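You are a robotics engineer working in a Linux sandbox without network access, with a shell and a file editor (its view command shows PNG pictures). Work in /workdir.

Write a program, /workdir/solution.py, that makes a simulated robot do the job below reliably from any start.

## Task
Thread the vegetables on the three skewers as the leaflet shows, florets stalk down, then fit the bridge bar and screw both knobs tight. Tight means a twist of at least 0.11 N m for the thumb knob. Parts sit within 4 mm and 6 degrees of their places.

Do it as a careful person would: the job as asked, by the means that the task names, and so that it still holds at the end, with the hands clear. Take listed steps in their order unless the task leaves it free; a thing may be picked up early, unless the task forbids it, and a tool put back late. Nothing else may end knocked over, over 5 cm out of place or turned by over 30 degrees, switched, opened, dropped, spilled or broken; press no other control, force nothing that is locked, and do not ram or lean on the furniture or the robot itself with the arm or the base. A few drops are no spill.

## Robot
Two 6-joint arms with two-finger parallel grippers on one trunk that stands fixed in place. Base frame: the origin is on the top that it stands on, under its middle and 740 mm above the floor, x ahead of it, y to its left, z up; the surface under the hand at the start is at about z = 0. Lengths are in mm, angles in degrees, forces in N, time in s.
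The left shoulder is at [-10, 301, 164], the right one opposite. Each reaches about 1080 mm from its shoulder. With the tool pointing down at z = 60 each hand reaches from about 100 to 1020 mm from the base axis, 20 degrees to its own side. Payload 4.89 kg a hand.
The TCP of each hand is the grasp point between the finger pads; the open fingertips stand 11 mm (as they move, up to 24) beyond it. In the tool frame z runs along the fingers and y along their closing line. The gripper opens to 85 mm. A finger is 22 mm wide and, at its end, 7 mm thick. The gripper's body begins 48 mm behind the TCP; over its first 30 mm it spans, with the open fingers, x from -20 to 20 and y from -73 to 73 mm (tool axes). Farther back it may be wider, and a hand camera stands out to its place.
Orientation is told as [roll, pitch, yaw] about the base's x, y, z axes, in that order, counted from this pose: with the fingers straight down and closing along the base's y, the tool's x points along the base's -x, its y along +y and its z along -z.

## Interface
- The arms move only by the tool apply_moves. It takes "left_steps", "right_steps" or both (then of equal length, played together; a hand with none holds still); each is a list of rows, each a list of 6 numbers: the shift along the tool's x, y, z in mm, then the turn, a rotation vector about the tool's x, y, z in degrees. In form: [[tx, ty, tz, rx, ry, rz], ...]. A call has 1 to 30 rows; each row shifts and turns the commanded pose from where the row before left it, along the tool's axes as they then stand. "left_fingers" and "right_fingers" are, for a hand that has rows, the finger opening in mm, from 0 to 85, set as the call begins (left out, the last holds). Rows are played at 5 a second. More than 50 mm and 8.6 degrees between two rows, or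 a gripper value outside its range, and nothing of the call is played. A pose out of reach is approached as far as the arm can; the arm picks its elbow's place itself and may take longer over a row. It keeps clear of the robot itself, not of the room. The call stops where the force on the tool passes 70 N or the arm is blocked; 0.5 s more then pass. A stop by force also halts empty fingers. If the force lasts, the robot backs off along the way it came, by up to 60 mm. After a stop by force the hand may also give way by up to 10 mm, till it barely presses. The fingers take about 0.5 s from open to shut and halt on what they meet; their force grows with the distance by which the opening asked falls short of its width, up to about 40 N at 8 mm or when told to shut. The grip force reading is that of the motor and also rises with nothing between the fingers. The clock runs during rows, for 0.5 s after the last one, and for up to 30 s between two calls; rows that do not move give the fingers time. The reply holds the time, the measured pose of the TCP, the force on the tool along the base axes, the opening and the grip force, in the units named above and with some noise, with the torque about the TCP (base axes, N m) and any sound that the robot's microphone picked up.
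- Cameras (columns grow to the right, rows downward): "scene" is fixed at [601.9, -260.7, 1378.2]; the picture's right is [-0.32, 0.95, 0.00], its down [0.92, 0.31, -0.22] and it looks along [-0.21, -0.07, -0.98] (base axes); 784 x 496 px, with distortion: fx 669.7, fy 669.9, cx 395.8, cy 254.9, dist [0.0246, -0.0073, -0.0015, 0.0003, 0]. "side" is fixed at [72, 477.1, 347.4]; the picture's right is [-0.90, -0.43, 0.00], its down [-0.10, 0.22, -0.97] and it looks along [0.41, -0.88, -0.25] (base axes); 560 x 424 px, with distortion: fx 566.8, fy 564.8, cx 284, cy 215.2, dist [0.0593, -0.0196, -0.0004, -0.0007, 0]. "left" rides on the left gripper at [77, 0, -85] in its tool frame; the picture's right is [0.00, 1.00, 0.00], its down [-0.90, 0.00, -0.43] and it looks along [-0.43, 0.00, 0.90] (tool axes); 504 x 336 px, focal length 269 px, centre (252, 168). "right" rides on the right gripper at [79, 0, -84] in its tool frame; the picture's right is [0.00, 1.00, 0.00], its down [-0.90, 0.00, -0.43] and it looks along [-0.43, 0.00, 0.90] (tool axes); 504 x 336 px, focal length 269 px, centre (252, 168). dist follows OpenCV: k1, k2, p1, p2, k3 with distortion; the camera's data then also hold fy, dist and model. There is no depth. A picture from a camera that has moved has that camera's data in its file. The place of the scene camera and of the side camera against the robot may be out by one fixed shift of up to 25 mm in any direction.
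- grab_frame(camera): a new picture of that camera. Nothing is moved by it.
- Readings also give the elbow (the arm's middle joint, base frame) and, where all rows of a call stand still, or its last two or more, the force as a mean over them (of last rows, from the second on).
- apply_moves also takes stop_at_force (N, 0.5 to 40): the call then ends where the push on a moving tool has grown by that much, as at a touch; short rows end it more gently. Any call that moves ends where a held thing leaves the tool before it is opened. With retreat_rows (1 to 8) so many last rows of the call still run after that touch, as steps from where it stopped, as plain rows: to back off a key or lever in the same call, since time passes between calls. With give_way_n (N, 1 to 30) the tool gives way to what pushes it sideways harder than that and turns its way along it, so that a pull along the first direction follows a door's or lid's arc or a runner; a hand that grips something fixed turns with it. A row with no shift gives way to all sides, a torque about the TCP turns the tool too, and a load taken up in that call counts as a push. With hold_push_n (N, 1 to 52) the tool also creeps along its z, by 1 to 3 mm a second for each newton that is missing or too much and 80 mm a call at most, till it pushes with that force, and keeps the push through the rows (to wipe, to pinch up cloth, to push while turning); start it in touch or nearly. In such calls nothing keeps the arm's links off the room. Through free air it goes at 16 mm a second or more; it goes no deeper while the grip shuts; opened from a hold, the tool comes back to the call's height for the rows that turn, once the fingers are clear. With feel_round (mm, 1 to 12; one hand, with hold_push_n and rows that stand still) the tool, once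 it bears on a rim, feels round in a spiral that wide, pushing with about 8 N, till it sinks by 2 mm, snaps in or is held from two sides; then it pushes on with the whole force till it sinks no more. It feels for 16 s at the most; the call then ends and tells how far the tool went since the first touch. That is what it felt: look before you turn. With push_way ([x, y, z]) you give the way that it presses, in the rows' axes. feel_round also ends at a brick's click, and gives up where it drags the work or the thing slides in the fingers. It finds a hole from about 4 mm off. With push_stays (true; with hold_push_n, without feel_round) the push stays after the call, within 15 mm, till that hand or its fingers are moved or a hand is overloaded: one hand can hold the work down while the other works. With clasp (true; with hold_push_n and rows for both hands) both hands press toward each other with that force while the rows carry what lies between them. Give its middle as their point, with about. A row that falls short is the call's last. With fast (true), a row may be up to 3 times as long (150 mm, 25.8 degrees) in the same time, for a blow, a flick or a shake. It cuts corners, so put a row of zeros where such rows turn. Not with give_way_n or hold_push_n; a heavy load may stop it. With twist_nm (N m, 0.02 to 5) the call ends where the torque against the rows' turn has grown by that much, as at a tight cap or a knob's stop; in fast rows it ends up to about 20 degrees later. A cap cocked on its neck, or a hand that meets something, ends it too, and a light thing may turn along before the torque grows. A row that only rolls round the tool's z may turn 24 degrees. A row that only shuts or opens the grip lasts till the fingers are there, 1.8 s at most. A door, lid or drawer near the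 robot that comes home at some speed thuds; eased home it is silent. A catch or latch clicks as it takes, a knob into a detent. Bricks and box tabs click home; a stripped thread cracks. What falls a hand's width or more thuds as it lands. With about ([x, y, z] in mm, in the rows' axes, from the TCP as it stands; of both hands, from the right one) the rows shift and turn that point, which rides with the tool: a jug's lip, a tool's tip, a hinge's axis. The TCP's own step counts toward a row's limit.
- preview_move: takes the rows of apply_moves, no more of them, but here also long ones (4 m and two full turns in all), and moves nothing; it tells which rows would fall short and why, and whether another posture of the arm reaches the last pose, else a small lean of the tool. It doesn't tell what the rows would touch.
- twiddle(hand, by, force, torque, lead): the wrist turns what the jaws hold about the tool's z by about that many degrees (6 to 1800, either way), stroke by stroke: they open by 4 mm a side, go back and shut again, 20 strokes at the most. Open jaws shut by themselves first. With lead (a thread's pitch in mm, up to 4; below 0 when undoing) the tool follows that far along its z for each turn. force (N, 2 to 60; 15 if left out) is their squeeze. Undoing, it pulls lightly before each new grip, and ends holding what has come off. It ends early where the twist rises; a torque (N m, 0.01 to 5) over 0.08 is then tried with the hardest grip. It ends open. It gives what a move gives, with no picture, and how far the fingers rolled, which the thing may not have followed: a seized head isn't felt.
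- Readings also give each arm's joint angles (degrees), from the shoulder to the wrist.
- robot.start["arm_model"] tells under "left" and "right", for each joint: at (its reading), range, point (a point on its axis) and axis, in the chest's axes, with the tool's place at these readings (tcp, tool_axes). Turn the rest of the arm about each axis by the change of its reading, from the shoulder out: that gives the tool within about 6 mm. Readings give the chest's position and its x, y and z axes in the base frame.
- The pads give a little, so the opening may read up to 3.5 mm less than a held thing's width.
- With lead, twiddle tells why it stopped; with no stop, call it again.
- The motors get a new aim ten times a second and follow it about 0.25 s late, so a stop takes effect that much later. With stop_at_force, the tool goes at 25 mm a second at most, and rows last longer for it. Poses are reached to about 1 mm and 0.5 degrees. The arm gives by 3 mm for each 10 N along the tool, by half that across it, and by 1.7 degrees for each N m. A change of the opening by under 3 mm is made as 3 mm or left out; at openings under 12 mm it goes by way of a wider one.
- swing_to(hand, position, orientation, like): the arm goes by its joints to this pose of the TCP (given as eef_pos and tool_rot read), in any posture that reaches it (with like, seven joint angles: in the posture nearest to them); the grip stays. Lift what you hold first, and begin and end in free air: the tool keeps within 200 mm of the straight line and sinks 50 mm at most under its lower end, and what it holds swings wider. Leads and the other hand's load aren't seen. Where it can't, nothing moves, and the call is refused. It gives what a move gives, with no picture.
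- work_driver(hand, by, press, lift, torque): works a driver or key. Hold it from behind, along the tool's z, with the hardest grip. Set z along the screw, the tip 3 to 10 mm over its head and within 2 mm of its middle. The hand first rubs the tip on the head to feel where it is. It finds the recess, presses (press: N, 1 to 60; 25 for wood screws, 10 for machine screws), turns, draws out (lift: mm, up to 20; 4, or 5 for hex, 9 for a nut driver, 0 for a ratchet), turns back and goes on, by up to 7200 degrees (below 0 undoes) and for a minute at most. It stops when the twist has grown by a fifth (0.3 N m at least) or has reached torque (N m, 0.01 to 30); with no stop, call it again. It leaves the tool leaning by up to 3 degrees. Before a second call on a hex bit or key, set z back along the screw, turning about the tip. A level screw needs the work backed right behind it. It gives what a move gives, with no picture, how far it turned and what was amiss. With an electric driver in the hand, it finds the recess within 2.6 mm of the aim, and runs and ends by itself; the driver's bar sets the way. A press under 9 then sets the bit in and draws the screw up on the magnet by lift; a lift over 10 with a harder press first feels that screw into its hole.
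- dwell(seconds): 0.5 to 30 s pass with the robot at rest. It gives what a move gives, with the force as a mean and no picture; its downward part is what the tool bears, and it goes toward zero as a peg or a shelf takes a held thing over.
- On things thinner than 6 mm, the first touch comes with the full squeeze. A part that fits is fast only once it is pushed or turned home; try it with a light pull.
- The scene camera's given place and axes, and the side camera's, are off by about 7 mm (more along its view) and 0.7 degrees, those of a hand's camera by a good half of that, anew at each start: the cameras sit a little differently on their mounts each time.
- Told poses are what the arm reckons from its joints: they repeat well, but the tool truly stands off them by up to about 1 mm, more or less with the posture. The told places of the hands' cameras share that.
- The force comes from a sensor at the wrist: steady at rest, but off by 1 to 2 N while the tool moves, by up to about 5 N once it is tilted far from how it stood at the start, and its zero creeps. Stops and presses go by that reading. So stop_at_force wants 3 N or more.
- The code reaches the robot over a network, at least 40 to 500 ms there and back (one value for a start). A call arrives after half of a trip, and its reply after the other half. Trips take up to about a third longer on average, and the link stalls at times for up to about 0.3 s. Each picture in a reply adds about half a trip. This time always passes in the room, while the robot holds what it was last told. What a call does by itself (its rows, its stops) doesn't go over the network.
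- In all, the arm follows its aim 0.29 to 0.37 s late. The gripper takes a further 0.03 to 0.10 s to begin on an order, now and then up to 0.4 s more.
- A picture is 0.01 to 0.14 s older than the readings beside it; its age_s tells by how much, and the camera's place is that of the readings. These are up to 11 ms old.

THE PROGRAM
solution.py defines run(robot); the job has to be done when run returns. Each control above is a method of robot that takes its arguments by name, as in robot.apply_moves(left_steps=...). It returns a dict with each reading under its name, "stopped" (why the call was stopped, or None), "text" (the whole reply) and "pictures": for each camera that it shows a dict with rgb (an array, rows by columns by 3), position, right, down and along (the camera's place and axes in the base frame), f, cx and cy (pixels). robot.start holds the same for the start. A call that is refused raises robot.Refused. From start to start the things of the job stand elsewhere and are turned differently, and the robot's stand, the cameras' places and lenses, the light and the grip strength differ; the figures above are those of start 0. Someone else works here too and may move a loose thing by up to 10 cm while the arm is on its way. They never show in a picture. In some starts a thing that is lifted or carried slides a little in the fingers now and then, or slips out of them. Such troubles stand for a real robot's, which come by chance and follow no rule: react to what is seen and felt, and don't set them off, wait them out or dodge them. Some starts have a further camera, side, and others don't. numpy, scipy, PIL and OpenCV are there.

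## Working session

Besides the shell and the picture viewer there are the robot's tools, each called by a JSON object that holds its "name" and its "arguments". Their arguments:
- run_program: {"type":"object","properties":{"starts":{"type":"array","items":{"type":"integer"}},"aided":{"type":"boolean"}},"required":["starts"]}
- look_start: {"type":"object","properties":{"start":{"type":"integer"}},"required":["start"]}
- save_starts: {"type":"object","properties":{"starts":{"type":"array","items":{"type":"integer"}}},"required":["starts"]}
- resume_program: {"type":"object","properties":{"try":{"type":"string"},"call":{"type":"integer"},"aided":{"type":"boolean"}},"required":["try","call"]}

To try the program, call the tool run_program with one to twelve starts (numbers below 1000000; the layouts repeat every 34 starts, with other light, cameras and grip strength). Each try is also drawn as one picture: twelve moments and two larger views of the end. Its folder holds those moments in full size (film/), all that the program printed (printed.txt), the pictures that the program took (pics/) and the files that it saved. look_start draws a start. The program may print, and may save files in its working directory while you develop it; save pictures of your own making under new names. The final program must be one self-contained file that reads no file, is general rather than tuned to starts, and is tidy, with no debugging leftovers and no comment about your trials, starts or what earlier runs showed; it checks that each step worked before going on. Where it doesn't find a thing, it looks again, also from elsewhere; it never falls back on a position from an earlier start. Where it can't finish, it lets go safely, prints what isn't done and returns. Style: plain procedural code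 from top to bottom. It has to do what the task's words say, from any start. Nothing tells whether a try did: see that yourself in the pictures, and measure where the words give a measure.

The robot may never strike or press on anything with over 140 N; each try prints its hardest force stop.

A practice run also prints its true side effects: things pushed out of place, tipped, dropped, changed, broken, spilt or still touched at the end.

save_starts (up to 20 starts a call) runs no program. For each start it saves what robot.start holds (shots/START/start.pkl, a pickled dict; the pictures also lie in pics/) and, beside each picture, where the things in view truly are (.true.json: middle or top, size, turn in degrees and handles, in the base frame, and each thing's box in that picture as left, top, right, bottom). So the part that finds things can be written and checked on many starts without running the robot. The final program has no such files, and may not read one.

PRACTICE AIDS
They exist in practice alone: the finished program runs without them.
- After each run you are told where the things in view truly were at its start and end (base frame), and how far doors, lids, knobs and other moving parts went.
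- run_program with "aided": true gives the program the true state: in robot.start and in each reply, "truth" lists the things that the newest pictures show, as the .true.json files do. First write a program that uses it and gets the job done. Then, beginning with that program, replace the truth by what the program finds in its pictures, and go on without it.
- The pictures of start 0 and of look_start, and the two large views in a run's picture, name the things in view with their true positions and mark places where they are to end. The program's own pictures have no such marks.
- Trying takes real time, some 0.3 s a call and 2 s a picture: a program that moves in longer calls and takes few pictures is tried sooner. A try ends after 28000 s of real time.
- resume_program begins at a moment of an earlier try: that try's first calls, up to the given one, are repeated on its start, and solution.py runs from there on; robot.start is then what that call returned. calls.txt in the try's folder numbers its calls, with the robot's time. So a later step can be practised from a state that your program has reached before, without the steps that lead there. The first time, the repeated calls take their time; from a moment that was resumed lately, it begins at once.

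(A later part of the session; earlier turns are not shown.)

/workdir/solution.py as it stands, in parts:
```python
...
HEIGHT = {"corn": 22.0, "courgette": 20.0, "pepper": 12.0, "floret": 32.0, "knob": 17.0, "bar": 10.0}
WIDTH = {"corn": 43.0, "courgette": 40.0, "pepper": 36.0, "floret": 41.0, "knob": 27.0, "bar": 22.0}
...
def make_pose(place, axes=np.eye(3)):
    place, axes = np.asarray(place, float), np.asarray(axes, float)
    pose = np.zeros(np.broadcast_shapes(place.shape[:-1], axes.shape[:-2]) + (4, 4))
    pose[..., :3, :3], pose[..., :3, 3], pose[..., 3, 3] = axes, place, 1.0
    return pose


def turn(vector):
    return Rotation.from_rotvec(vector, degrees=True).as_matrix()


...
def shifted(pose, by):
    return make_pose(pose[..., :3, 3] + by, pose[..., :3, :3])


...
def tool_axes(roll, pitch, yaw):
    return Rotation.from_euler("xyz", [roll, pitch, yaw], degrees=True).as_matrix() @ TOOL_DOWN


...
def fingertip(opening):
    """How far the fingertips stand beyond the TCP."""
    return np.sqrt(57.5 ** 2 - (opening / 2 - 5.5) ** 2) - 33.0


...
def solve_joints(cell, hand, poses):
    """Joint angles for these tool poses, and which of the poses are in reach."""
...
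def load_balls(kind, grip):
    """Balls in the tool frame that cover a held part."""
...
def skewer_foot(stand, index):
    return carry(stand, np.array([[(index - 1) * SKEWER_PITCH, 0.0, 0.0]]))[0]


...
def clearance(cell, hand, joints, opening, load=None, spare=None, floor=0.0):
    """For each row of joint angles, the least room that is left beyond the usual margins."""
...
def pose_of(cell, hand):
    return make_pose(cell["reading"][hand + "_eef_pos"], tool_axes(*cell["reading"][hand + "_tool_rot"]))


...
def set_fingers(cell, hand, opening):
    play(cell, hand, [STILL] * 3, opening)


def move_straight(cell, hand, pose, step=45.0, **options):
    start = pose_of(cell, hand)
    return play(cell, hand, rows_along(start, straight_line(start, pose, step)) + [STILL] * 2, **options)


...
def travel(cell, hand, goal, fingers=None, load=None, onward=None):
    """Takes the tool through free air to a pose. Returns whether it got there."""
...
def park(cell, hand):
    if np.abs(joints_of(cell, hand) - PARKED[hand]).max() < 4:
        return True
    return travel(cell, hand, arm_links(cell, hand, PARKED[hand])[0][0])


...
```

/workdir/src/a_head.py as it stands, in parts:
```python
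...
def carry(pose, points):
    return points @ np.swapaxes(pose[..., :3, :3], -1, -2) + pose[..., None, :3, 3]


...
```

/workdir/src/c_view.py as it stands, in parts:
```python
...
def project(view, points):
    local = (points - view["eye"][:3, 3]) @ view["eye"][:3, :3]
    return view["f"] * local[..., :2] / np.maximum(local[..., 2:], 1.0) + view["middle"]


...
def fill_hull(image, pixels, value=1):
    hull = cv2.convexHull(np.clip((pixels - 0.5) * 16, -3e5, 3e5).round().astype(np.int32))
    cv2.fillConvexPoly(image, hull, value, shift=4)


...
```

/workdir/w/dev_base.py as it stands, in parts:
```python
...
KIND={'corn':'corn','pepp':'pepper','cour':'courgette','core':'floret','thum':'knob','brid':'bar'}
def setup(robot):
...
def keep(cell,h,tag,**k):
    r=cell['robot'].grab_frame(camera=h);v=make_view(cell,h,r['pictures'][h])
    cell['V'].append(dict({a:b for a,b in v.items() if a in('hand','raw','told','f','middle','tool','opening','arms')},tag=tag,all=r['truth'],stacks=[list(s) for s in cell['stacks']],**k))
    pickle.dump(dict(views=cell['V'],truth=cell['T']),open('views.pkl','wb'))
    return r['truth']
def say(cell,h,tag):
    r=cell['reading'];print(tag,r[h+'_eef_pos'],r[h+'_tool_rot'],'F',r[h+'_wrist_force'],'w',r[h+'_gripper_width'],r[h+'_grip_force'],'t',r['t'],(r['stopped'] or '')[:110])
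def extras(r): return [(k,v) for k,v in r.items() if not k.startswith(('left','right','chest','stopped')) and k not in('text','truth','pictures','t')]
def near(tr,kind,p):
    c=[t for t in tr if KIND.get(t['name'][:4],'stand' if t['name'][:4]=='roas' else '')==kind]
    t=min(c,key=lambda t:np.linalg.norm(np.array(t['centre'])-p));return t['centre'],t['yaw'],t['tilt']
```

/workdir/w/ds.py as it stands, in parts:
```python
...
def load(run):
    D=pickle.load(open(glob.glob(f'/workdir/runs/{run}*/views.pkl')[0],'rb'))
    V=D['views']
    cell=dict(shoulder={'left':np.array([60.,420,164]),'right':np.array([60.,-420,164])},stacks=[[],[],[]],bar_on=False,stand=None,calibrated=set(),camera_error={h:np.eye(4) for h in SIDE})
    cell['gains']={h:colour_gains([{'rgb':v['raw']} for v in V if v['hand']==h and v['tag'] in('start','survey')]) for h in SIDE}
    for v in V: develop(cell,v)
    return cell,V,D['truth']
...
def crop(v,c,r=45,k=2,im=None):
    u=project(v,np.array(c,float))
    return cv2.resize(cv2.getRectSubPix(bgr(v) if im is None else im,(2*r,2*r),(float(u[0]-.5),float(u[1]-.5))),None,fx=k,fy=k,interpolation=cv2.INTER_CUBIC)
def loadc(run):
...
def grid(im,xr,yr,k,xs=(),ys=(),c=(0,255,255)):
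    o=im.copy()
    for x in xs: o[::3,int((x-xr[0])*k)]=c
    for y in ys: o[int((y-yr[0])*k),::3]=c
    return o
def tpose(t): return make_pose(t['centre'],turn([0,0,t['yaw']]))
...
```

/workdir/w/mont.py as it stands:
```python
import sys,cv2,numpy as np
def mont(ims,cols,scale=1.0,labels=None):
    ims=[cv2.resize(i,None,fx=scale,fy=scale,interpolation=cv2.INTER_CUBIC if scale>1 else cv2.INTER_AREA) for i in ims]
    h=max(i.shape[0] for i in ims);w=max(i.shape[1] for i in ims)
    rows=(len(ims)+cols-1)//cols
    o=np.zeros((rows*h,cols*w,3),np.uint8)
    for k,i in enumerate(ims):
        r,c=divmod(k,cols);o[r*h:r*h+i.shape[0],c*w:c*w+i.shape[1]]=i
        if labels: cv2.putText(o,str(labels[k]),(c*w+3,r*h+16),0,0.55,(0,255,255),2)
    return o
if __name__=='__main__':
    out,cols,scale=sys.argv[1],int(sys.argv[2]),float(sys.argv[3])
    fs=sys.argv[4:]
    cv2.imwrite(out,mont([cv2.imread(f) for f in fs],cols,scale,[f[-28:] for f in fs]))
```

{"name": "run_program", "arguments": {"starts": [6], "aided": true}}

```text
start 6: the program ran to its end; ended at 265 s after 132 calls; force stops 0; side effects: none; picture: runs/009_start6/film.png
truly, at the start (base frame, mm): roasting stand middle [382.0, -125.0, 62.0], turned -85.0 degrees; corn cob round middle [114.0, -104.0, 11.0], turned 63.0 degrees; pepper square middle [462.0, -491.0, 6.0], turned 28.0 degrees; courgette round middle [623.0, 116.0, 10.0], turned 113.0 degrees; cored floret middle [466.0, -279.0, 17.0], turned 153.0 degrees; courgette round middle [280.0, 3.0, 16.0], turned -72.0 degrees; cored floret middle [261.0, -470.0, 17.0], turned 152.0 degrees; corn cob round middle [214.0, 118.0, 11.0], turned 112.0 degrees; pepper square middle [306.0, -348.0, 14.0], turned 18.0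 degrees; pepper square middle [129.0, -265.0, 6.0], turned -90.0 degrees; courgette round middle [262.0, -65.0, 10.0], turned 57.0 degrees; cored floret middle [393.0, -312.0, 24.0], turned -142.0 degrees; corn cob round middle [453.0, 166.0, 18.0], turned 68.0 degrees; bridge bar middle [473.0, -128.0, 5.0], turned -87.0 degrees; thumb knob middle [282.0, -217.0, 9.0], turned 106.0 degrees; thumb knob middle [360.0, -481.0, 9.0], turned 14.0 degrees
truly, at the end (base frame, mm): roasting stand middle [382.0, -125.0, 62.0], turned -85.0 degrees; corn cob round middle [114.0, -104.0, 11.0], turned 63.0 degrees; pepper square middle [462.0, -491.0, 6.0], turned 28.0 degrees; courgette round middle [623.0, 116.0, 10.0], turned 113.0 degrees; cored floret middle [466.0, -279.0, 17.0], turned 153.0 degrees; courgette round middle [280.0, 3.0, 16.0], turned -72.0 degrees; cored floret middle [261.0, -470.0, 17.0], turned 152.0 degrees; corn cob round middle [214.0, 118.0, 11.0], turned 112.0 degrees; pepper square middle [306.0, -348.0, 14.0], turned 18.0 degrees; pepper square middle [129.0, -265.0, 6.0], turned -90.0 degrees; courgette round middle [262.0, -65.0, 10.0], turned 57.0 degrees; cored floret middle [393.0, -312.0, 24.0], turned -143.0 degrees; corn cob round middle [453.0, 166.0, 18.0], turned 68.0 degrees; bridge bar middle [473.0, -128.0, 5.0], turned -87.0 degrees; thumb knob middle [282.0, -217.0, 9.0], turned 106.0 degrees; thumb knob middle [360.0, -481.0, 9.0], turned 14.0 degrees
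floret 180 41:41.2/0.1N 39.5:39.1/0.0N 38:38.9/1.3N 36.5:37.9/4.2N 35:37.2/8.4N later 37.2/8.2N
floret 195 41:40.8/0.1N 39.5:40.4/1.1N 38:38.9/3.7N 36.5:38.4/5.6N 35:37.6/10.3N later 37.6/10.4N
floret 210 41:41.2/0.0N 39.5:39.1/0.0N 38:38.4/1.6N 36.5:37.9/4.6N 35:37.2/8.4N 33.5:36.8/13.6N 32:36.4/18.4N later 36.4/18.2N
floret 60 41:40.8/0.0N 39.5:40.0/1.0N 38:39.1/3.4N 36.5:38.9/5.7N 35:37.9/10.7N later 37.9/10.9N
floret 240 41:41.5/0.1N 39.5:39.6/0.5N 38:38.9/3.8N 36.5:38.9/5.6N 35:37.9/10.0N later 37.9/10.7N
floret 90 41:41.5/0.0N 39.5:40.0/2.0N 38:39.6/4.7N 36.5:39.1/8.9N later 39.1/8.9N
floret 120 41:41.5/0.1N 39.5:40.0/1.6N 38:39.6/4.6N 36.5:38.9/8.2N later 38.9/8.9N
```

```bash
cd /workdir; cat >> w/dev_base.py <<'E'
ASK={'corn':38.5,'courgette':35,'pepper':32.5,'floret':35,'knob':0,'bar':0}
def fetch(cell,h,kind,p=(330,0,10)):
    todo=cell.setdefault('todo',[t for t in cell['T'] if t['name'][:4] in KIND])
    for t in sorted([t for t in todo if KIND[t['name'][:4]]==kind],key=lambda t:np.linalg.norm(np.array(t['centre'])-p)):
        c=np.array(t['centre'],float);w=WIDTH[kind]
        yaws={'pepper':[(t['yaw']+45)%90-45+k for k in(0,90,-90)],'bar':[t['yaw']%180,t['yaw']%180-180]}.get(kind,[0,30,-30,60,-60,90,-90])
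        for yaw in yaws*2:
            z=c[2]+fingertip(w)-{'corn':8,'courgette':7,'pepper':4,'floret':3,'knob':4,'bar':3}[kind]
            P=make_pose([c[0],c[1],z],tool_axes(0,0,yaw))
            q,ok=solve_joints(cell,h,[P,shifted(P,[0,0,70])])
            if ok.all() and clearance(cell,h,q,w+18).min()>-1 and travel(cell,h,shifted(P,[0,0,70]),w+18):
                c2=np.array(near(keep(cell,h,'pre',kind=kind),kind,c)[0],float)
                if np.linalg.norm(c2-c)>4: c=c2;continue
                move_straight(cell,h,shifted(P,[0,0,5]));move_straight(cell,h,P);set_fingers(cell,h,ASK[kind]);say(cell,h,'grip '+kind)
                G=np.linalg.inv(pose_of(cell,h))@make_pose(c,turn([0,0,yaw]));G[1,3]=0
                move_straight(cell,h,shifted(P,[0,0,70]));todo.remove(t);return G
    print('no grasp',kind)
def at(cell,G,i,z,dx=0,dy=0,yaw=0): return make_pose(skewer_foot(cell['stand'],i)+[dx,dy,z],turn([0,0,yaw]))@np.linalg.inv(G)
def probe(cell,h,G,kind,i,offs,yaw=0,depth=8,**o):
    top=124+HEIGHT[kind]/2;out=[]
    for dx,dy in offs:
        move_straight(cell,h,at(cell,G,i,top+3,dx,dy,yaw))
        s=move_straight(cell,h,at(cell,G,i,top-depth,dx,dy,yaw),step=1.5,**o)
        p=(pose_of(cell,h)@G)[:3,3]-skewer_foot(cell['stand'],i)-[0,0,top]
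        out.append('%s:%s%s F%s'%((dx,dy),'X' if s else 'in',p,cell['reading'][h+'_wrist_force']))
        P=pose_of(cell,h);P[2,3]=at(cell,G,i,top+3)[2,3];move_straight(cell,h,P)
    print('\n'.join(out))
E
cat > w/dev_phys.py <<'E'
def run(robot):
    cell=setup(robot);h='left';park(cell,'right')
    G=fetch(cell,h,'bar');top=129
    yaw=[y for y in(90,-90) if solve_joints(cell,h,at(cell,G,1,top+12,yaw=y))[1][0]][0]
    if not travel(cell,h,at(cell,G,1,top+12,yaw=yaw),load=load_balls('bar',G)): print('travel failed')
    tr=keep(cell,h,'held',kind='bar',G=G,index=1);print(near(tr,'bar',np.zeros(3)),near(tr,'stand',np.zeros(3)))
    probe(cell,h,G,'bar',1,[(0,0),(1.5,0),(-1.5,0),(2.5,0),(-2.5,0),(0,1.5),(0,-1.5),(0,2.5),(0,-2.5)],yaw,stop_at_force=4)
    move_straight(cell,h,at(cell,G,1,top+3,yaw=yaw));s=move_straight(cell,h,at(cell,G,1,95,yaw=yaw),step=2,stop_at_force=5);say(cell,h,'bar down')
    tr=keep(cell,h,'placed',kind='bar',index=1);print(near(tr,'bar',np.zeros(3)),near(tr,'stand',np.zeros(3)))
    if pose_of(cell,h)[2,3]>145: return
    set_fingers(cell,h,34);P=pose_of(cell,h);P[2,3]=175;move_straight(cell,h,P)
    print(near(keep(cell,h,'placed',kind='bar',index=1),'bar',np.zeros(3)))
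    for i in(0,2):
        G=fetch(cell,h,'knob');top=124+8.5;p=skewer_foot(cell['stand'],i)+[0,0,150]
        if not travel(cell,h,at(cell,G,i,top+22),load=load_balls('knob',G)): print('travel failed')
        print(near(keep(cell,h,'held',kind='knob',G=G,index=i),'knob',p))
        if i==0: probe(cell,h,G,'knob',i,[(0,0),(1.5,0),(-1.5,0),(2.5,0),(-2.5,0),(0,1.5),(0,-1.5),(0,2.5),(0,-2.5)],stop_at_force=4)
        move_straight(cell,h,at(cell,G,i,top+3));move_straight(cell,h,at(cell,G,i,top-14),step=1,stop_at_force=4);say(cell,h,'knob down')
        print(near(keep(cell,h,'knob'),'knob',p))
        for k in range(4):
            cell['reading']=r=robot.twiddle(hand=h,by=360,lead=1.0,torque=0.15);say(cell,h,'tw')
            tr=keep(cell,h,'knob');print(extras(r),near(tr,'knob',p),near(tr,'stand',p))
            if r['stopped'] and 'nothing' in r['stopped']: break
        move_straight(cell,h,shifted(pose_of(cell,h),[0,0,35]))
E
cat src/[a-d]_*.py w/dev_base.py w/dev_phys.py > solution.py
```

```text
(no output)
```

{"name": "run_program", "arguments": {"starts": [12], "aided": true}}

```text
start 12: the program ran to its end; ended at 201 s after 104 calls; force stops 0; side effects: none; picture: runs/010_start12/film.png
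truly, at the start (base frame, mm): roasting stand middle [368.0, -140.0, 62.0], turned -90.0 degrees; corn cob round middle [124.0, -23.0, 11.0], turned -92.0 degrees; pepper square middle [233.0, -132.0, 6.0], turned 102.0 degrees; courgette round middle [164.0, 122.0, 10.0], turned -33.0 degrees; cored floret middle [547.0, -452.0, 16.0], turned 52.0 degrees; courgette round middle [262.0, 50.0, 18.0], turned 11.0 degrees; cored floret middle [283.0, -357.0, 24.0], turned -57.0 degrees; corn cob round middle [203.0, -56.0, 11.0], turned -121.0 degrees; pepper square middle [284.0, -465.0, 6.0], turned -81.0 degrees; pepper square middle [372.0, -328.0, 14.0], turned 157.0 degrees; courgette round middle [382.0, 228.0, 10.0], turned -124.0 degrees; cored floret middle [83.0, -260.0, 16.0], turned -124.0 degrees; corn cob round middle [400.0, 48.0, 19.0], turned -64.0 degrees; bridge bar middle [468.0, -171.0, 5.0], turned 79.0 degrees; thumb knob middle [265.0, -71.0, 9.0], turned 96.0 degrees; thumb knob middle [207.0, -275.0, 9.0], turned 180.0 degrees
truly, at the end (base frame, mm): roasting stand middle [367.0, -136.0, 62.0], turned -90.0 degrees; corn cob round middle [124.0, -23.0, 11.0], turned -92.0 degrees; pepper square middle [233.0, -132.0, 6.0], turned 102.0 degrees; courgette round middle [164.0, 122.0, 10.0], turned -33.0 degrees; cored floret middle [547.0, -452.0, 16.0], turned 52.0 degrees; courgette round middle [262.0, 50.0, 18.0], turned 11.0 degrees; cored floret middle [283.0, -357.0, 24.0], turned -57.0 degrees; corn cob round middle [203.0, -56.0, 11.0], turned -121.0 degrees; pepper square middle [284.0, -465.0, 6.0], turned -81.0 degrees; pepper square middle [372.0, -328.0, 14.0], turned 157.0 degrees; courgette round middle [382.0, 228.0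, 10.0], turned -124.0 degrees; cored floret middle [83.0, -260.0, 16.0], turned -124.0 degrees; corn cob round middle [400.0, 48.0, 19.0], turned -64.0 degrees; bridge bar middle [367.0, -136.0, 21.0], turned 90.0 degrees; thumb knob middle [372.0, -119.0, 35.0], turned 16.0 degrees; thumb knob middle [254.0, -307.0, 17.0], turned 67.0 degrees
grip bar [467.7, -171.0, 26.2] [0.3, -0.4, 78.9] F [0.0, -0.2, 0.0] w 22.0 33.8 t 14.2 
([368.0, -139.0, 142.0], 90.0, 0) ([368.0, -140.0, 62.0], -90.0, 0)
(0, 0):in[ 0.2  0.  -7.8] F[-0.1, -0.5, -0.6]
(1.5, 0):in[ 0.6 -1.1 -8. ] F[-0.1, 0.0, -0.6]
(-1.5, 0):in[-1.3 -0.2 -8.1] F[0.7, -0.2, -0.8]
(2.5, 0):X[ 2.8 -0.1 -0.4] F[-0.8, -0.2, 0.3]
(-2.5, 0):X[-1.7  0.1 -4. ] F[0.6, -0.2, -1.3]
(0, 1.5):X[-0.5  0.9 -1.7] F[-0.7, -0.3, -1.1]
(0, -1.5):X[ 0.2 -1.4 -1.8] F[-0.4, -0.3, -1.5]
(0, 2.5):X[-0.   2.6 -0.5] F[-0.3, -0.2, 0.0]
(0, -2.5):X[ 0.4 -1.7 -1.2] F[-0.6, -0.4, -0.5]
bar down [367.9, -139.7, 116.8] [0.5, 0.0, 90.1] F [-0.7, 0.1, -0.6] w 22.0 33.7 t 72.2 
([368.0, -140.0, 96.0], 90.0, 1) ([368.0, -140.0, 62.0], -90.0, 0)
([368.0, -140.0, 21.0], 90.0, 0)
grip knob [264.8, -71.3, 28.8] [-0.2, -0.4, -0.4] F [0.3, -0.6, 0.1] w 26.4 33.4 t 86.0 
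([368.0, -75.0, 154.0], 96.0, 0)
(0, 0):X[-0.1 -0.3 -1.7] F[0.3, 0.0, 0.3]
(1.5, 0):X[ 1.3  0.1 -1.8] F[-0.3, 0.0, 0.8]
(-1.5, 0):X[-1.5 -0.1 -0.6] F[1.1, 0.3, 0.1]
(2.5, 0):X[ 2.4 -0.1 -0.3] F[-0.9, -0.2, 0.5]
(-2.5, 0):X[-2.7 -0.4  0. ] F[-0.4, -0.2, 0.2]
(0, 1.5):X[-0.4  1.3 -5.6] F[-0.2, -0.3, 0.6]
(0, -1.5):X[-0.1 -1.7  0.1] F[0.1, -0.8, 0.8]
(0, 2.5):X[-0.4  2.7 -5.5] F[0.1, -0.3, 0.4]
(0, -2.5):X[-0.1 -3.   0.2] F[-0.1, -0.1, 0.6]
knob down [367.7, -73.7, 152.2] [-0.1, -0.7, -0.7] F [-0.1, -0.1, 0.6] w 26.4 33.6 t 138.0 stopped in row 7 (left hand): the force on the tool changed by as much as was asked; the commanded pose now li
([368.0, -74.0, 132.0], 98.0, 0)
tw [368.2, -73.7, 148.9] [0.1, -0.3, -20.7] F [-0.2, 0.0, 0.2] w 0.0 27.4 t 159.8 the grip shut on nothing
[('heard', 'thud'), ('fingers rolled', 200.0), ('strokes', 2)] ([372.0, -119.0, 35.0], 16.0, 0) ([367.0, -136.0, 62.0], -90.0, 0)
grip knob [207.0, -275.0, 28.7] [-0.3, -0.2, 0.1] F [-0.2, -0.6, 1.0] w 26.8 33.7 t 169.7 
([368.0, -206.0, 154.0], 180.0, 0)
knob down [368.2, -205.5, 152.4] [-0.5, -0.2, 0.5] F [0.2, -0.2, 0.3] w 26.8 33.2 t 177.7 stopped in row 6 (left hand): the force on the tool changed by as much as was asked; the commanded pose now li
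([368.0, -206.0, 132.0], -180.0, 0)
tw [367.8, -205.4, 149.5] [-0.5, -0.3, -19.4] F [-0.2, -0.4, 0.3] w 0.0 26.9 t 199.5 the grip shut on nothing
[('heard', 'thud'), ('fingers rolled', 200.0), ('strokes', 2)] ([372.0, -119.0, 35.0], 16.0, 0) ([367.0, -136.0, 62.0], -90.0, 0)
```

```bash
cd /workdir; cut -c1-260 runs/010_start12/printed.txt | head -32
```

```text
grip bar [467.7, -171.0, 26.2] [0.3, -0.4, 78.9] F [0.0, -0.2, 0.0] w 22.0 33.8 t 14.2 
([368.0, -139.0, 142.0], 90.0, 0) ([368.0, -140.0, 62.0], -90.0, 0)
(0, 0):in[ 0.2  0.  -7.8] F[-0.1, -0.5, -0.6]
(1.5, 0):in[ 0.6 -1.1 -8. ] F[-0.1, 0.0, -0.6]
(-1.5, 0):in[-1.3 -0.2 -8.1] F[0.7, -0.2, -0.8]
(2.5, 0):X[ 2.8 -0.1 -0.4] F[-0.8, -0.2, 0.3]
(-2.5, 0):X[-1.7  0.1 -4. ] F[0.6, -0.2, -1.3]
(0, 1.5):X[-0.5  0.9 -1.7] F[-0.7, -0.3, -1.1]
(0, -1.5):X[ 0.2 -1.4 -1.8] F[-0.4, -0.3, -1.5]
(0, 2.5):X[-0.   2.6 -0.5] F[-0.3, -0.2, 0.0]
(0, -2.5):X[ 0.4 -1.7 -1.2] F[-0.6, -0.4, -0.5]
bar down [367.9, -139.7, 116.8] [0.5, 0.0, 90.1] F [-0.7, 0.1, -0.6] w 22.0 33.7 t 72.2 
([368.0, -140.0, 96.0], 90.0, 1) ([368.0, -140.0, 62.0], -90.0, 0)
([368.0, -140.0, 21.0], 90.0, 0)
grip knob [264.8, -71.3, 28.8] [-0.2, -0.4, -0.4] F [0.3, -0.6, 0.1] w 26.4 33.4 t 86.0 
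([368.0, -75.0, 154.0], 96.0, 0)
(0, 0):X[-0.1 -0.3 -1.7] F[0.3, 0.0, 0.3]
(1.5, 0):X[ 1.3  0.1 -1.8] F[-0.3, 0.0, 0.8]
(-1.5, 0):X[-1.5 -0.1 -0.6] F[1.1, 0.3, 0.1]
(2.5, 0):X[ 2.4 -0.1 -0.3] F[-0.9, -0.2, 0.5]
(-2.5, 0):X[-2.7 -0.4  0. ] F[-0.4, -0.2, 0.2]
(0, 1.5):X[-0.4  1.3 -5.6] F[-0.2, -0.3, 0.6]
(0, -1.5):X[-0.1 -1.7  0.1] F[0.1, -0.8, 0.8]
(0, 2.5):X[-0.4  2.7 -5.5] F[0.1, -0.3, 0.4]
(0, -2.5):X[-0.1 -3.   0.2] F[-0.1, -0.1, 0.6]
knob down [367.7, -73.7, 152.2] [-0.1, -0.7, -0.7] F [-0.1, -0.1, 0.6] w 26.4 33.6 t 138.0 stopped in row 7 (left hand): the force on the tool changed by as much as was asked; the commanded pose now li
([368.0, -74.0, 132.0], 98.0, 0)
tw [368.2, -73.7, 148.9] [0.1, -0.3, -20.7] F [-0.2, 0.0, 0.2] w 0.0 27.4 t 159.8 the grip shut on nothing
[('heard', 'thud'), ('fingers rolled', 200.0), ('strokes', 2)] ([372.0, -119.0, 35.0], 16.0, 0) ([367.0, -136.0, 62.0], -90.0, 0)
grip knob [207.0, -275.0, 28.7] [-0.3, -0.2, 0.1] F [-0.2, -0.6, 1.0] w 26.8 33.7 t 169.7 
([368.0, -206.0, 154.0], 180.0, 0)
knob down [368.2, -205.5, 152.4] [-0.5, -0.2, 0.5] F [0.2, -0.2, 0.3] w 26.8 33.2 t 177.7 stopped in row 6 (left hand): the force on the tool changed by as much as was asked; the commanded pose now li
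```

```bash
cd /workdir/w; cat > t1.py <<'E'
from ds import *
ims={k:[] for k in('corn','courgette','pepper','floret','knob')}
for r in ('006_start3','006_start6','006_start20'):
    cell,V,T=loadc(r)
    for v in V:
        if v['tag'] in ims: ims[v['tag']].append(crop(v,v['truth']['centre'],50,1.6))
o=[]
for k in ims: o+=(ims[k][:4]+ims[k][6:10]+ims[k][-3:])[:11]
cv2.imwrite('a.png',mont(o,11))
cell,V,T=load('007_start12') if 0 else (None,pickle.load(open('../runs/007_start12/views.pkl','rb'))['views'],None)
H=[v for v in V if v['tag']=='held']
cv2.imwrite('b.png',mont([v['raw'][...,::-1].copy() for v in H[:12]],4,0.9))
E
python t1.py
```

```text
(no output)
```

View /workdir/w/a.png

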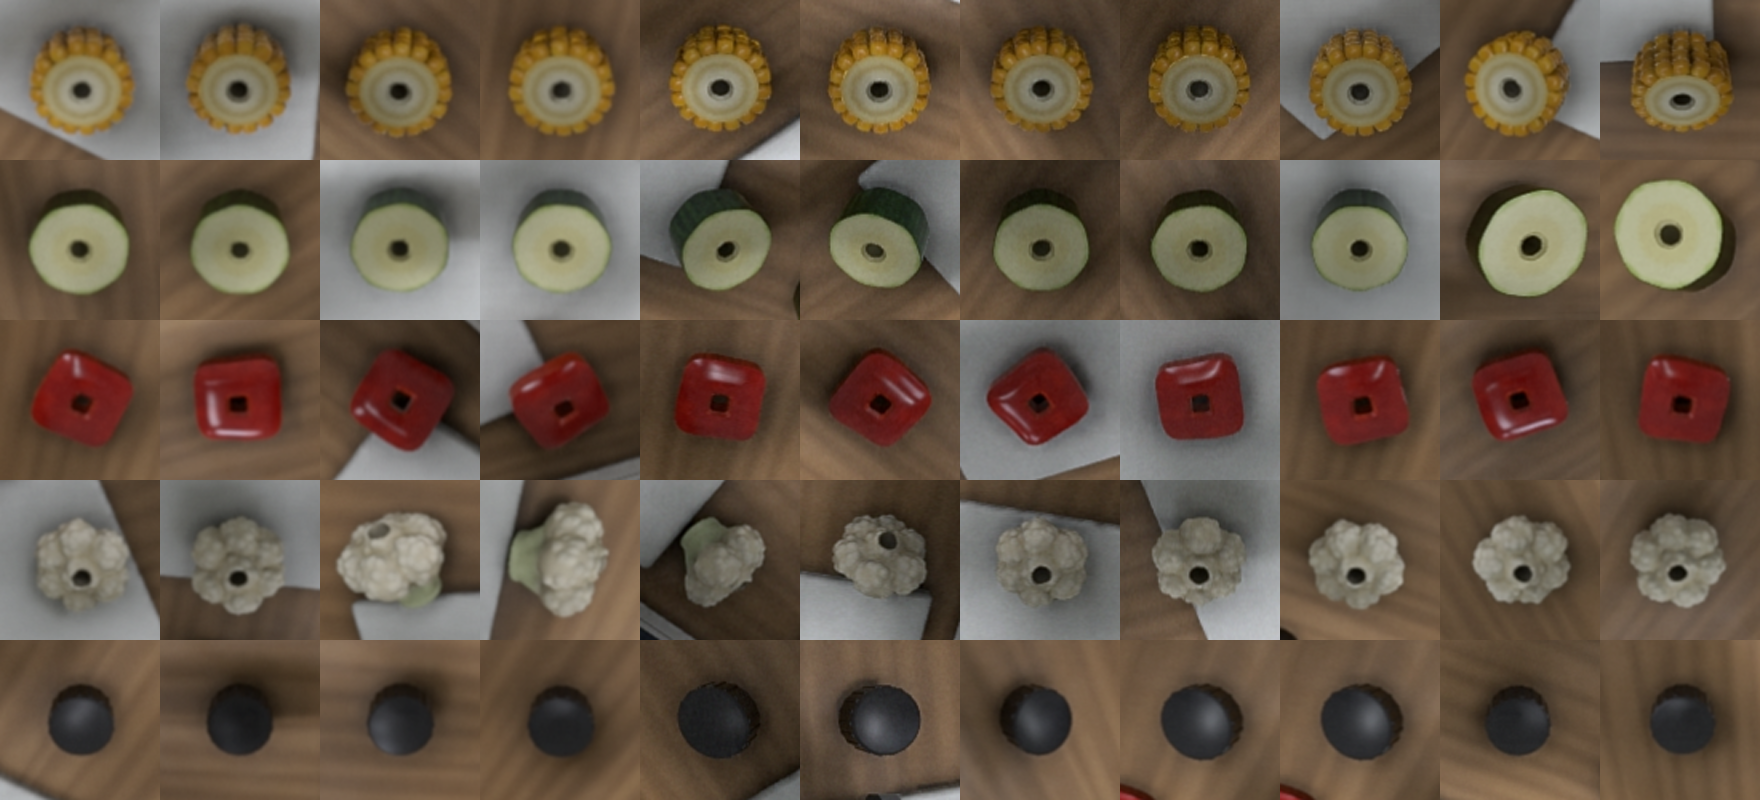

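View /workdir/w/b.png

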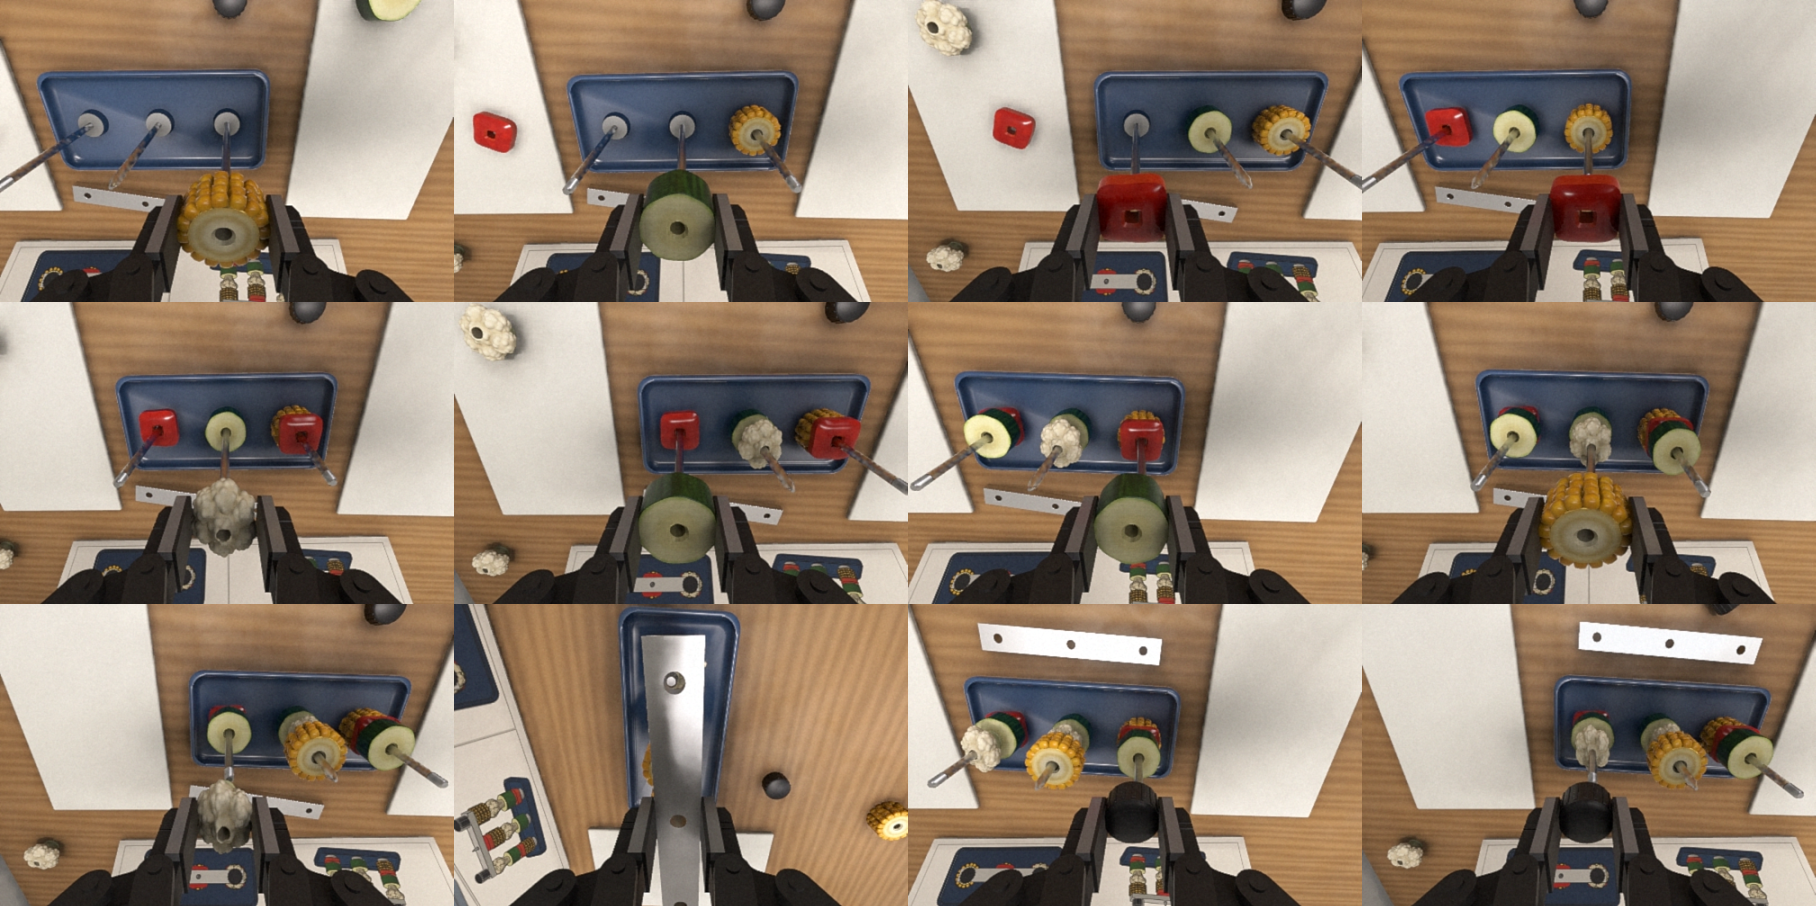

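```bash
cd /workdir/w; cat > t1.py <<'E'
from ds import *
import matplotlib; matplotlib.use('Agg'); import matplotlib.pyplot as plt
fig,ax=plt.subplots(2,3,figsize=(18,12))
def ring(r,z,n=40): a=np.arange(n)*2*np.pi/n; return np.c_[r*np.cos(a),r*np.sin(a),np.full(n,z)]
def hm(v,P,pts):
    m=np.zeros(v['light'].shape,'u1');fill_hull(m,project(v,carry(P,pts)));return m>0
for j,r in enumerate(('006_start3','006_start6','006_start20')):
    cell,V,T=loadc(r);C={}
    def add(n,v,m): C.setdefault(n,[]).append(np.c_[v['red'][m],v['blue'][m],v['light'][m]])
    for v in V:
        k=v['tag']
        if k in('corn','courgette','pepper','floret','knob') and v['truth']['tilt']==0:
            P=tpose(v['truth']);H=HEIGHT[k]/2;R=WIDTH[k]/2
            body=hm(v,P,np.r_[ring(R-2.5,H-1.5),ring(R-2.5,-H+1.5)]) if k!='floret' else hm(v,P,np.r_[ring(16,3),ring(9,13)])
            hole=hm(v,P,ring(6,H))
            if k in('corn','courgette'):
                f=hm(v,P,ring(13 if k=='corn' else 17,H));f2=hm(v,P,ring(17 if k=='corn' else 21,H))
                add(k+' face',v,f&~hole);add(k,v,body&~f2)
            else: add(k,v,body&~hole)
            out=hm(v,P,np.r_[ring(R+12,H),ring(R+12,-H)])&~hm(v,P,np.r_[ring(R+4,H+1),ring(R+4,-H-1)])
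            add('out',v,out&(v['free']>0))
        if k=='stand':
            S=tpose([t for t in T if t['name'][:4]=='roas'][0]);S[2,3]=0
            add('tray',v,hm(v,S,np.array([[x,y,14] for x in(-98,98) for y in(-45,45)]))&(v['free']>0))
    for n,c in (('out','gray'),('tray','b'),('corn','orange'),('corn face','gold'),('courgette','darkgreen'),('courgette face','lime'),('pepper','r'),('floret','m'),('knob','k')):
        d=np.vstack(C[n]);d=d[np.random.permutation(len(d))[:2500]]
        ax[0,j].scatter(d[:,0],d[:,1],s=1,c=c);ax[1,j].scatter(d[:,0],d[:,2],s=1,c=c)
        print(r[-2:],n.ljust(15),*[np.percentile(d[:,i],[3,50,97]) for i in range(3)])
    ax[0,j].set_xlim(-.8,1);ax[0,j].set_ylim(-1.5,.8);ax[1,j].set_xlim(-.8,1);ax[0,j].grid();ax[1,j].grid()
plt.tight_layout();plt.savefig('a.png',dpi=90)
E
python t1.py
```

```text
Traceback (most recent call last):
  File "/workdir/w/t1.py", line 2, in <module>
    import matplotlib; matplotlib.use('Agg'); import matplotlib.pyplot as plt
    ^^^^^^^^^^^^^^^^^
ModuleNotFoundError: No module named 'matplotlib'
```

View /workdir/w/a.png

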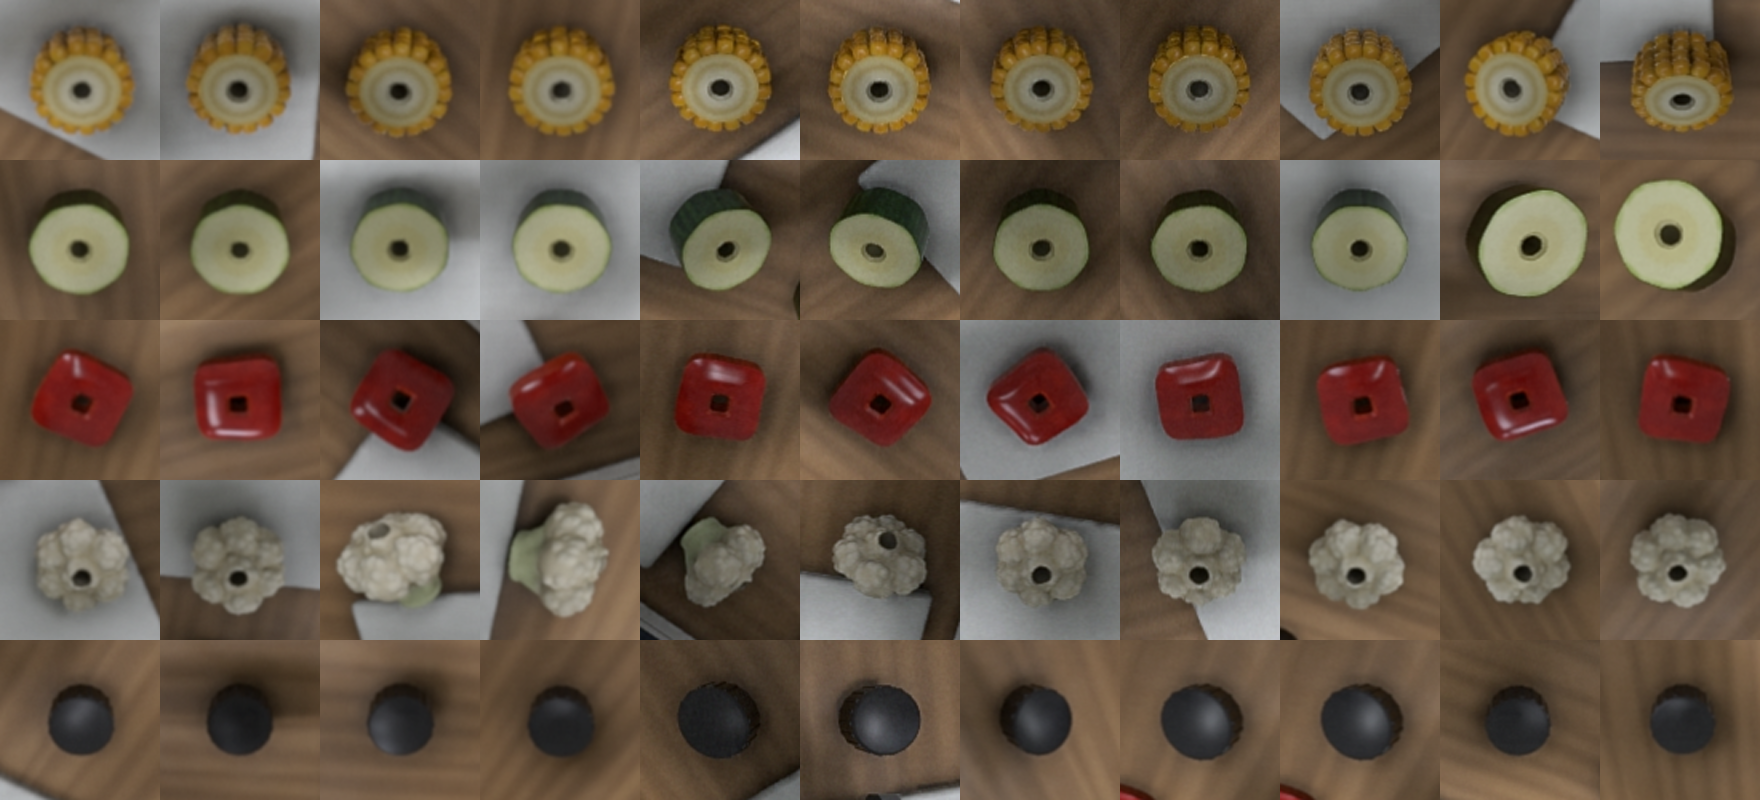

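```bash
cd /workdir/w; python - <<'E'
s=open('t1.py').read()
s=s.replace("import matplotlib; matplotlib.use('Agg'); import matplotlib.pyplot as plt\nfig,ax=plt.subplots(2,3,figsize=(18,12))\n","O=[]\n")
a=s.index("    for n,c in ((")
s=s[:a]+'''    im=np.full((640,480,3),255,'u1')
    for g in np.arange(-1.2,.9,.2): im[int((0.5-g)*400)%640]=225;im[:,int((g+.5)*400)%480]=225
    im[200]=150;im[:,200]=150
    for n,c in (('out',(130,130,130)),('tray',(255,0,0)),('corn',(0,140,255)),('corn face',(0,210,230)),('courgette',(0,100,0)),('courgette face',(0,255,0)),('pepper',(0,0,255)),('floret',(255,0,255)),('knob',(0,0,0))):
        d=np.vstack(C[n]);d=d[np.random.permutation(len(d))[:2500]]
        im[np.clip((0.5-d[:,1])*400,0,639).astype(int),np.clip((d[:,0]+.5)*400,0,479).astype(int)]=c
        print(r[-2:],n.ljust(15),*[np.percentile(d[:,i],[3,50,97]) for i in range(3)])
    O.append(im)
cv2.imwrite('a.png',np.hstack(O))
'''
open('t1.py','w').write(s)
E
python t1.py
```

```text
t3 out             [-0.01  0.22  0.25] [-0.33 -0.25  0.01] [ 55.69  86.76 163.94]
t3 tray            [-0.4  -0.19 -0.01] [0.03 0.27 0.41] [ 40.67  64.3  118.12]
t3 corn            [0.22 0.29 0.37] [-1.37 -0.96 -0.43] [ 59.69  92.14 122.06]
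t3 corn face       [0.03 0.07 0.09] [-0.35 -0.31 -0.14] [113.64 131.95 157.11]
t3 courgette       [-0.12  0.05  0.14] [-0.72 -0.59 -0.12] [29.63 39.94 68.3 ]
t3 courgette face  [-0.01  0.01  0.03] [-0.31 -0.22 -0.18] [135.26 165.04 185.08]
t3 pepper          [0.35 1.17 1.49] [-0.19 -0.07  0.05] [ 25.93  36.58 112.59]
t3 floret          [0.02 0.04 0.06] [-0.18 -0.12 -0.08] [ 95.12 125.67 167.67]
t3 knob            [-0.01  0.    0.22] [-0.24  0.03  0.06] [25.11 38.89 76.56]
t6 out             [-0.02  0.22  0.25] [-0.35 -0.26  0.01] [ 46.92  75.07 143.53]
t6 tray            [-0.49 -0.19 -0.02] [0.04 0.28 0.44] [ 36.01  65.94 136.86]
t6 corn            [0.25 0.31 0.4 ] [-1.7  -1.13 -0.68] [ 46.82  86.89 121.83]
t6 corn face       [0.02 0.07 0.09] [-0.36 -0.3  -0.14] [101.16 125.68 154.34]
t6 courgette       [-0.09  0.04  0.16] [-0.94 -0.74 -0.64] [21.17 27.76 33.18]
t6 courgette face  [-0.01  0.    0.03] [-0.33 -0.25 -0.22] [111.96 120.65 136.21]
t6 pepper          [0.46 1.17 1.44] [-0.2  -0.07  0.05] [23.11 34.12 82.66]
t6 floret          [0.02 0.03 0.06] [-0.18 -0.12 -0.09] [ 89.34 113.04 138.4 ]
t6 knob            [-0.04 -0.01  0.22] [-0.28  0.03  0.08] [20.9  35.13 80.25]
20 out             [-0.02  0.21  0.24] [-0.33 -0.27  0.  ] [ 54.2   81.79 144.93]
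20 tray            [-0.35 -0.16 -0.03] [0.04 0.24 0.38] [ 44.62  77.98 173.86]
20 corn            [0.21 0.28 0.34] [-1.3  -0.86 -0.4 ] [ 60.44  95.22 134.13]
20 corn face       [0.02 0.06 0.08] [-0.36 -0.3  -0.14] [105.29 130.71 157.22]
20 courgette       [-0.17  0.04  0.2 ] [-0.76 -0.57 -0.09] [28.03 39.11 64.61]
20 courgette face  [-0.02 -0.    0.02] [-0.31 -0.22 -0.18] [126.37 150.12 187.61]
20 pepper          [0.38 1.15 1.52] [-0.2  -0.06  0.07] [ 22.29  36.5  104.85]
20 floret          [0.01 0.03 0.05] [-0.18 -0.13 -0.07] [ 97.45 127.48 161.87]
20 knob            [-0.03 -0.01  0.2 ] [-0.23  0.04  0.07] [26.83 44.23 86.42]
```

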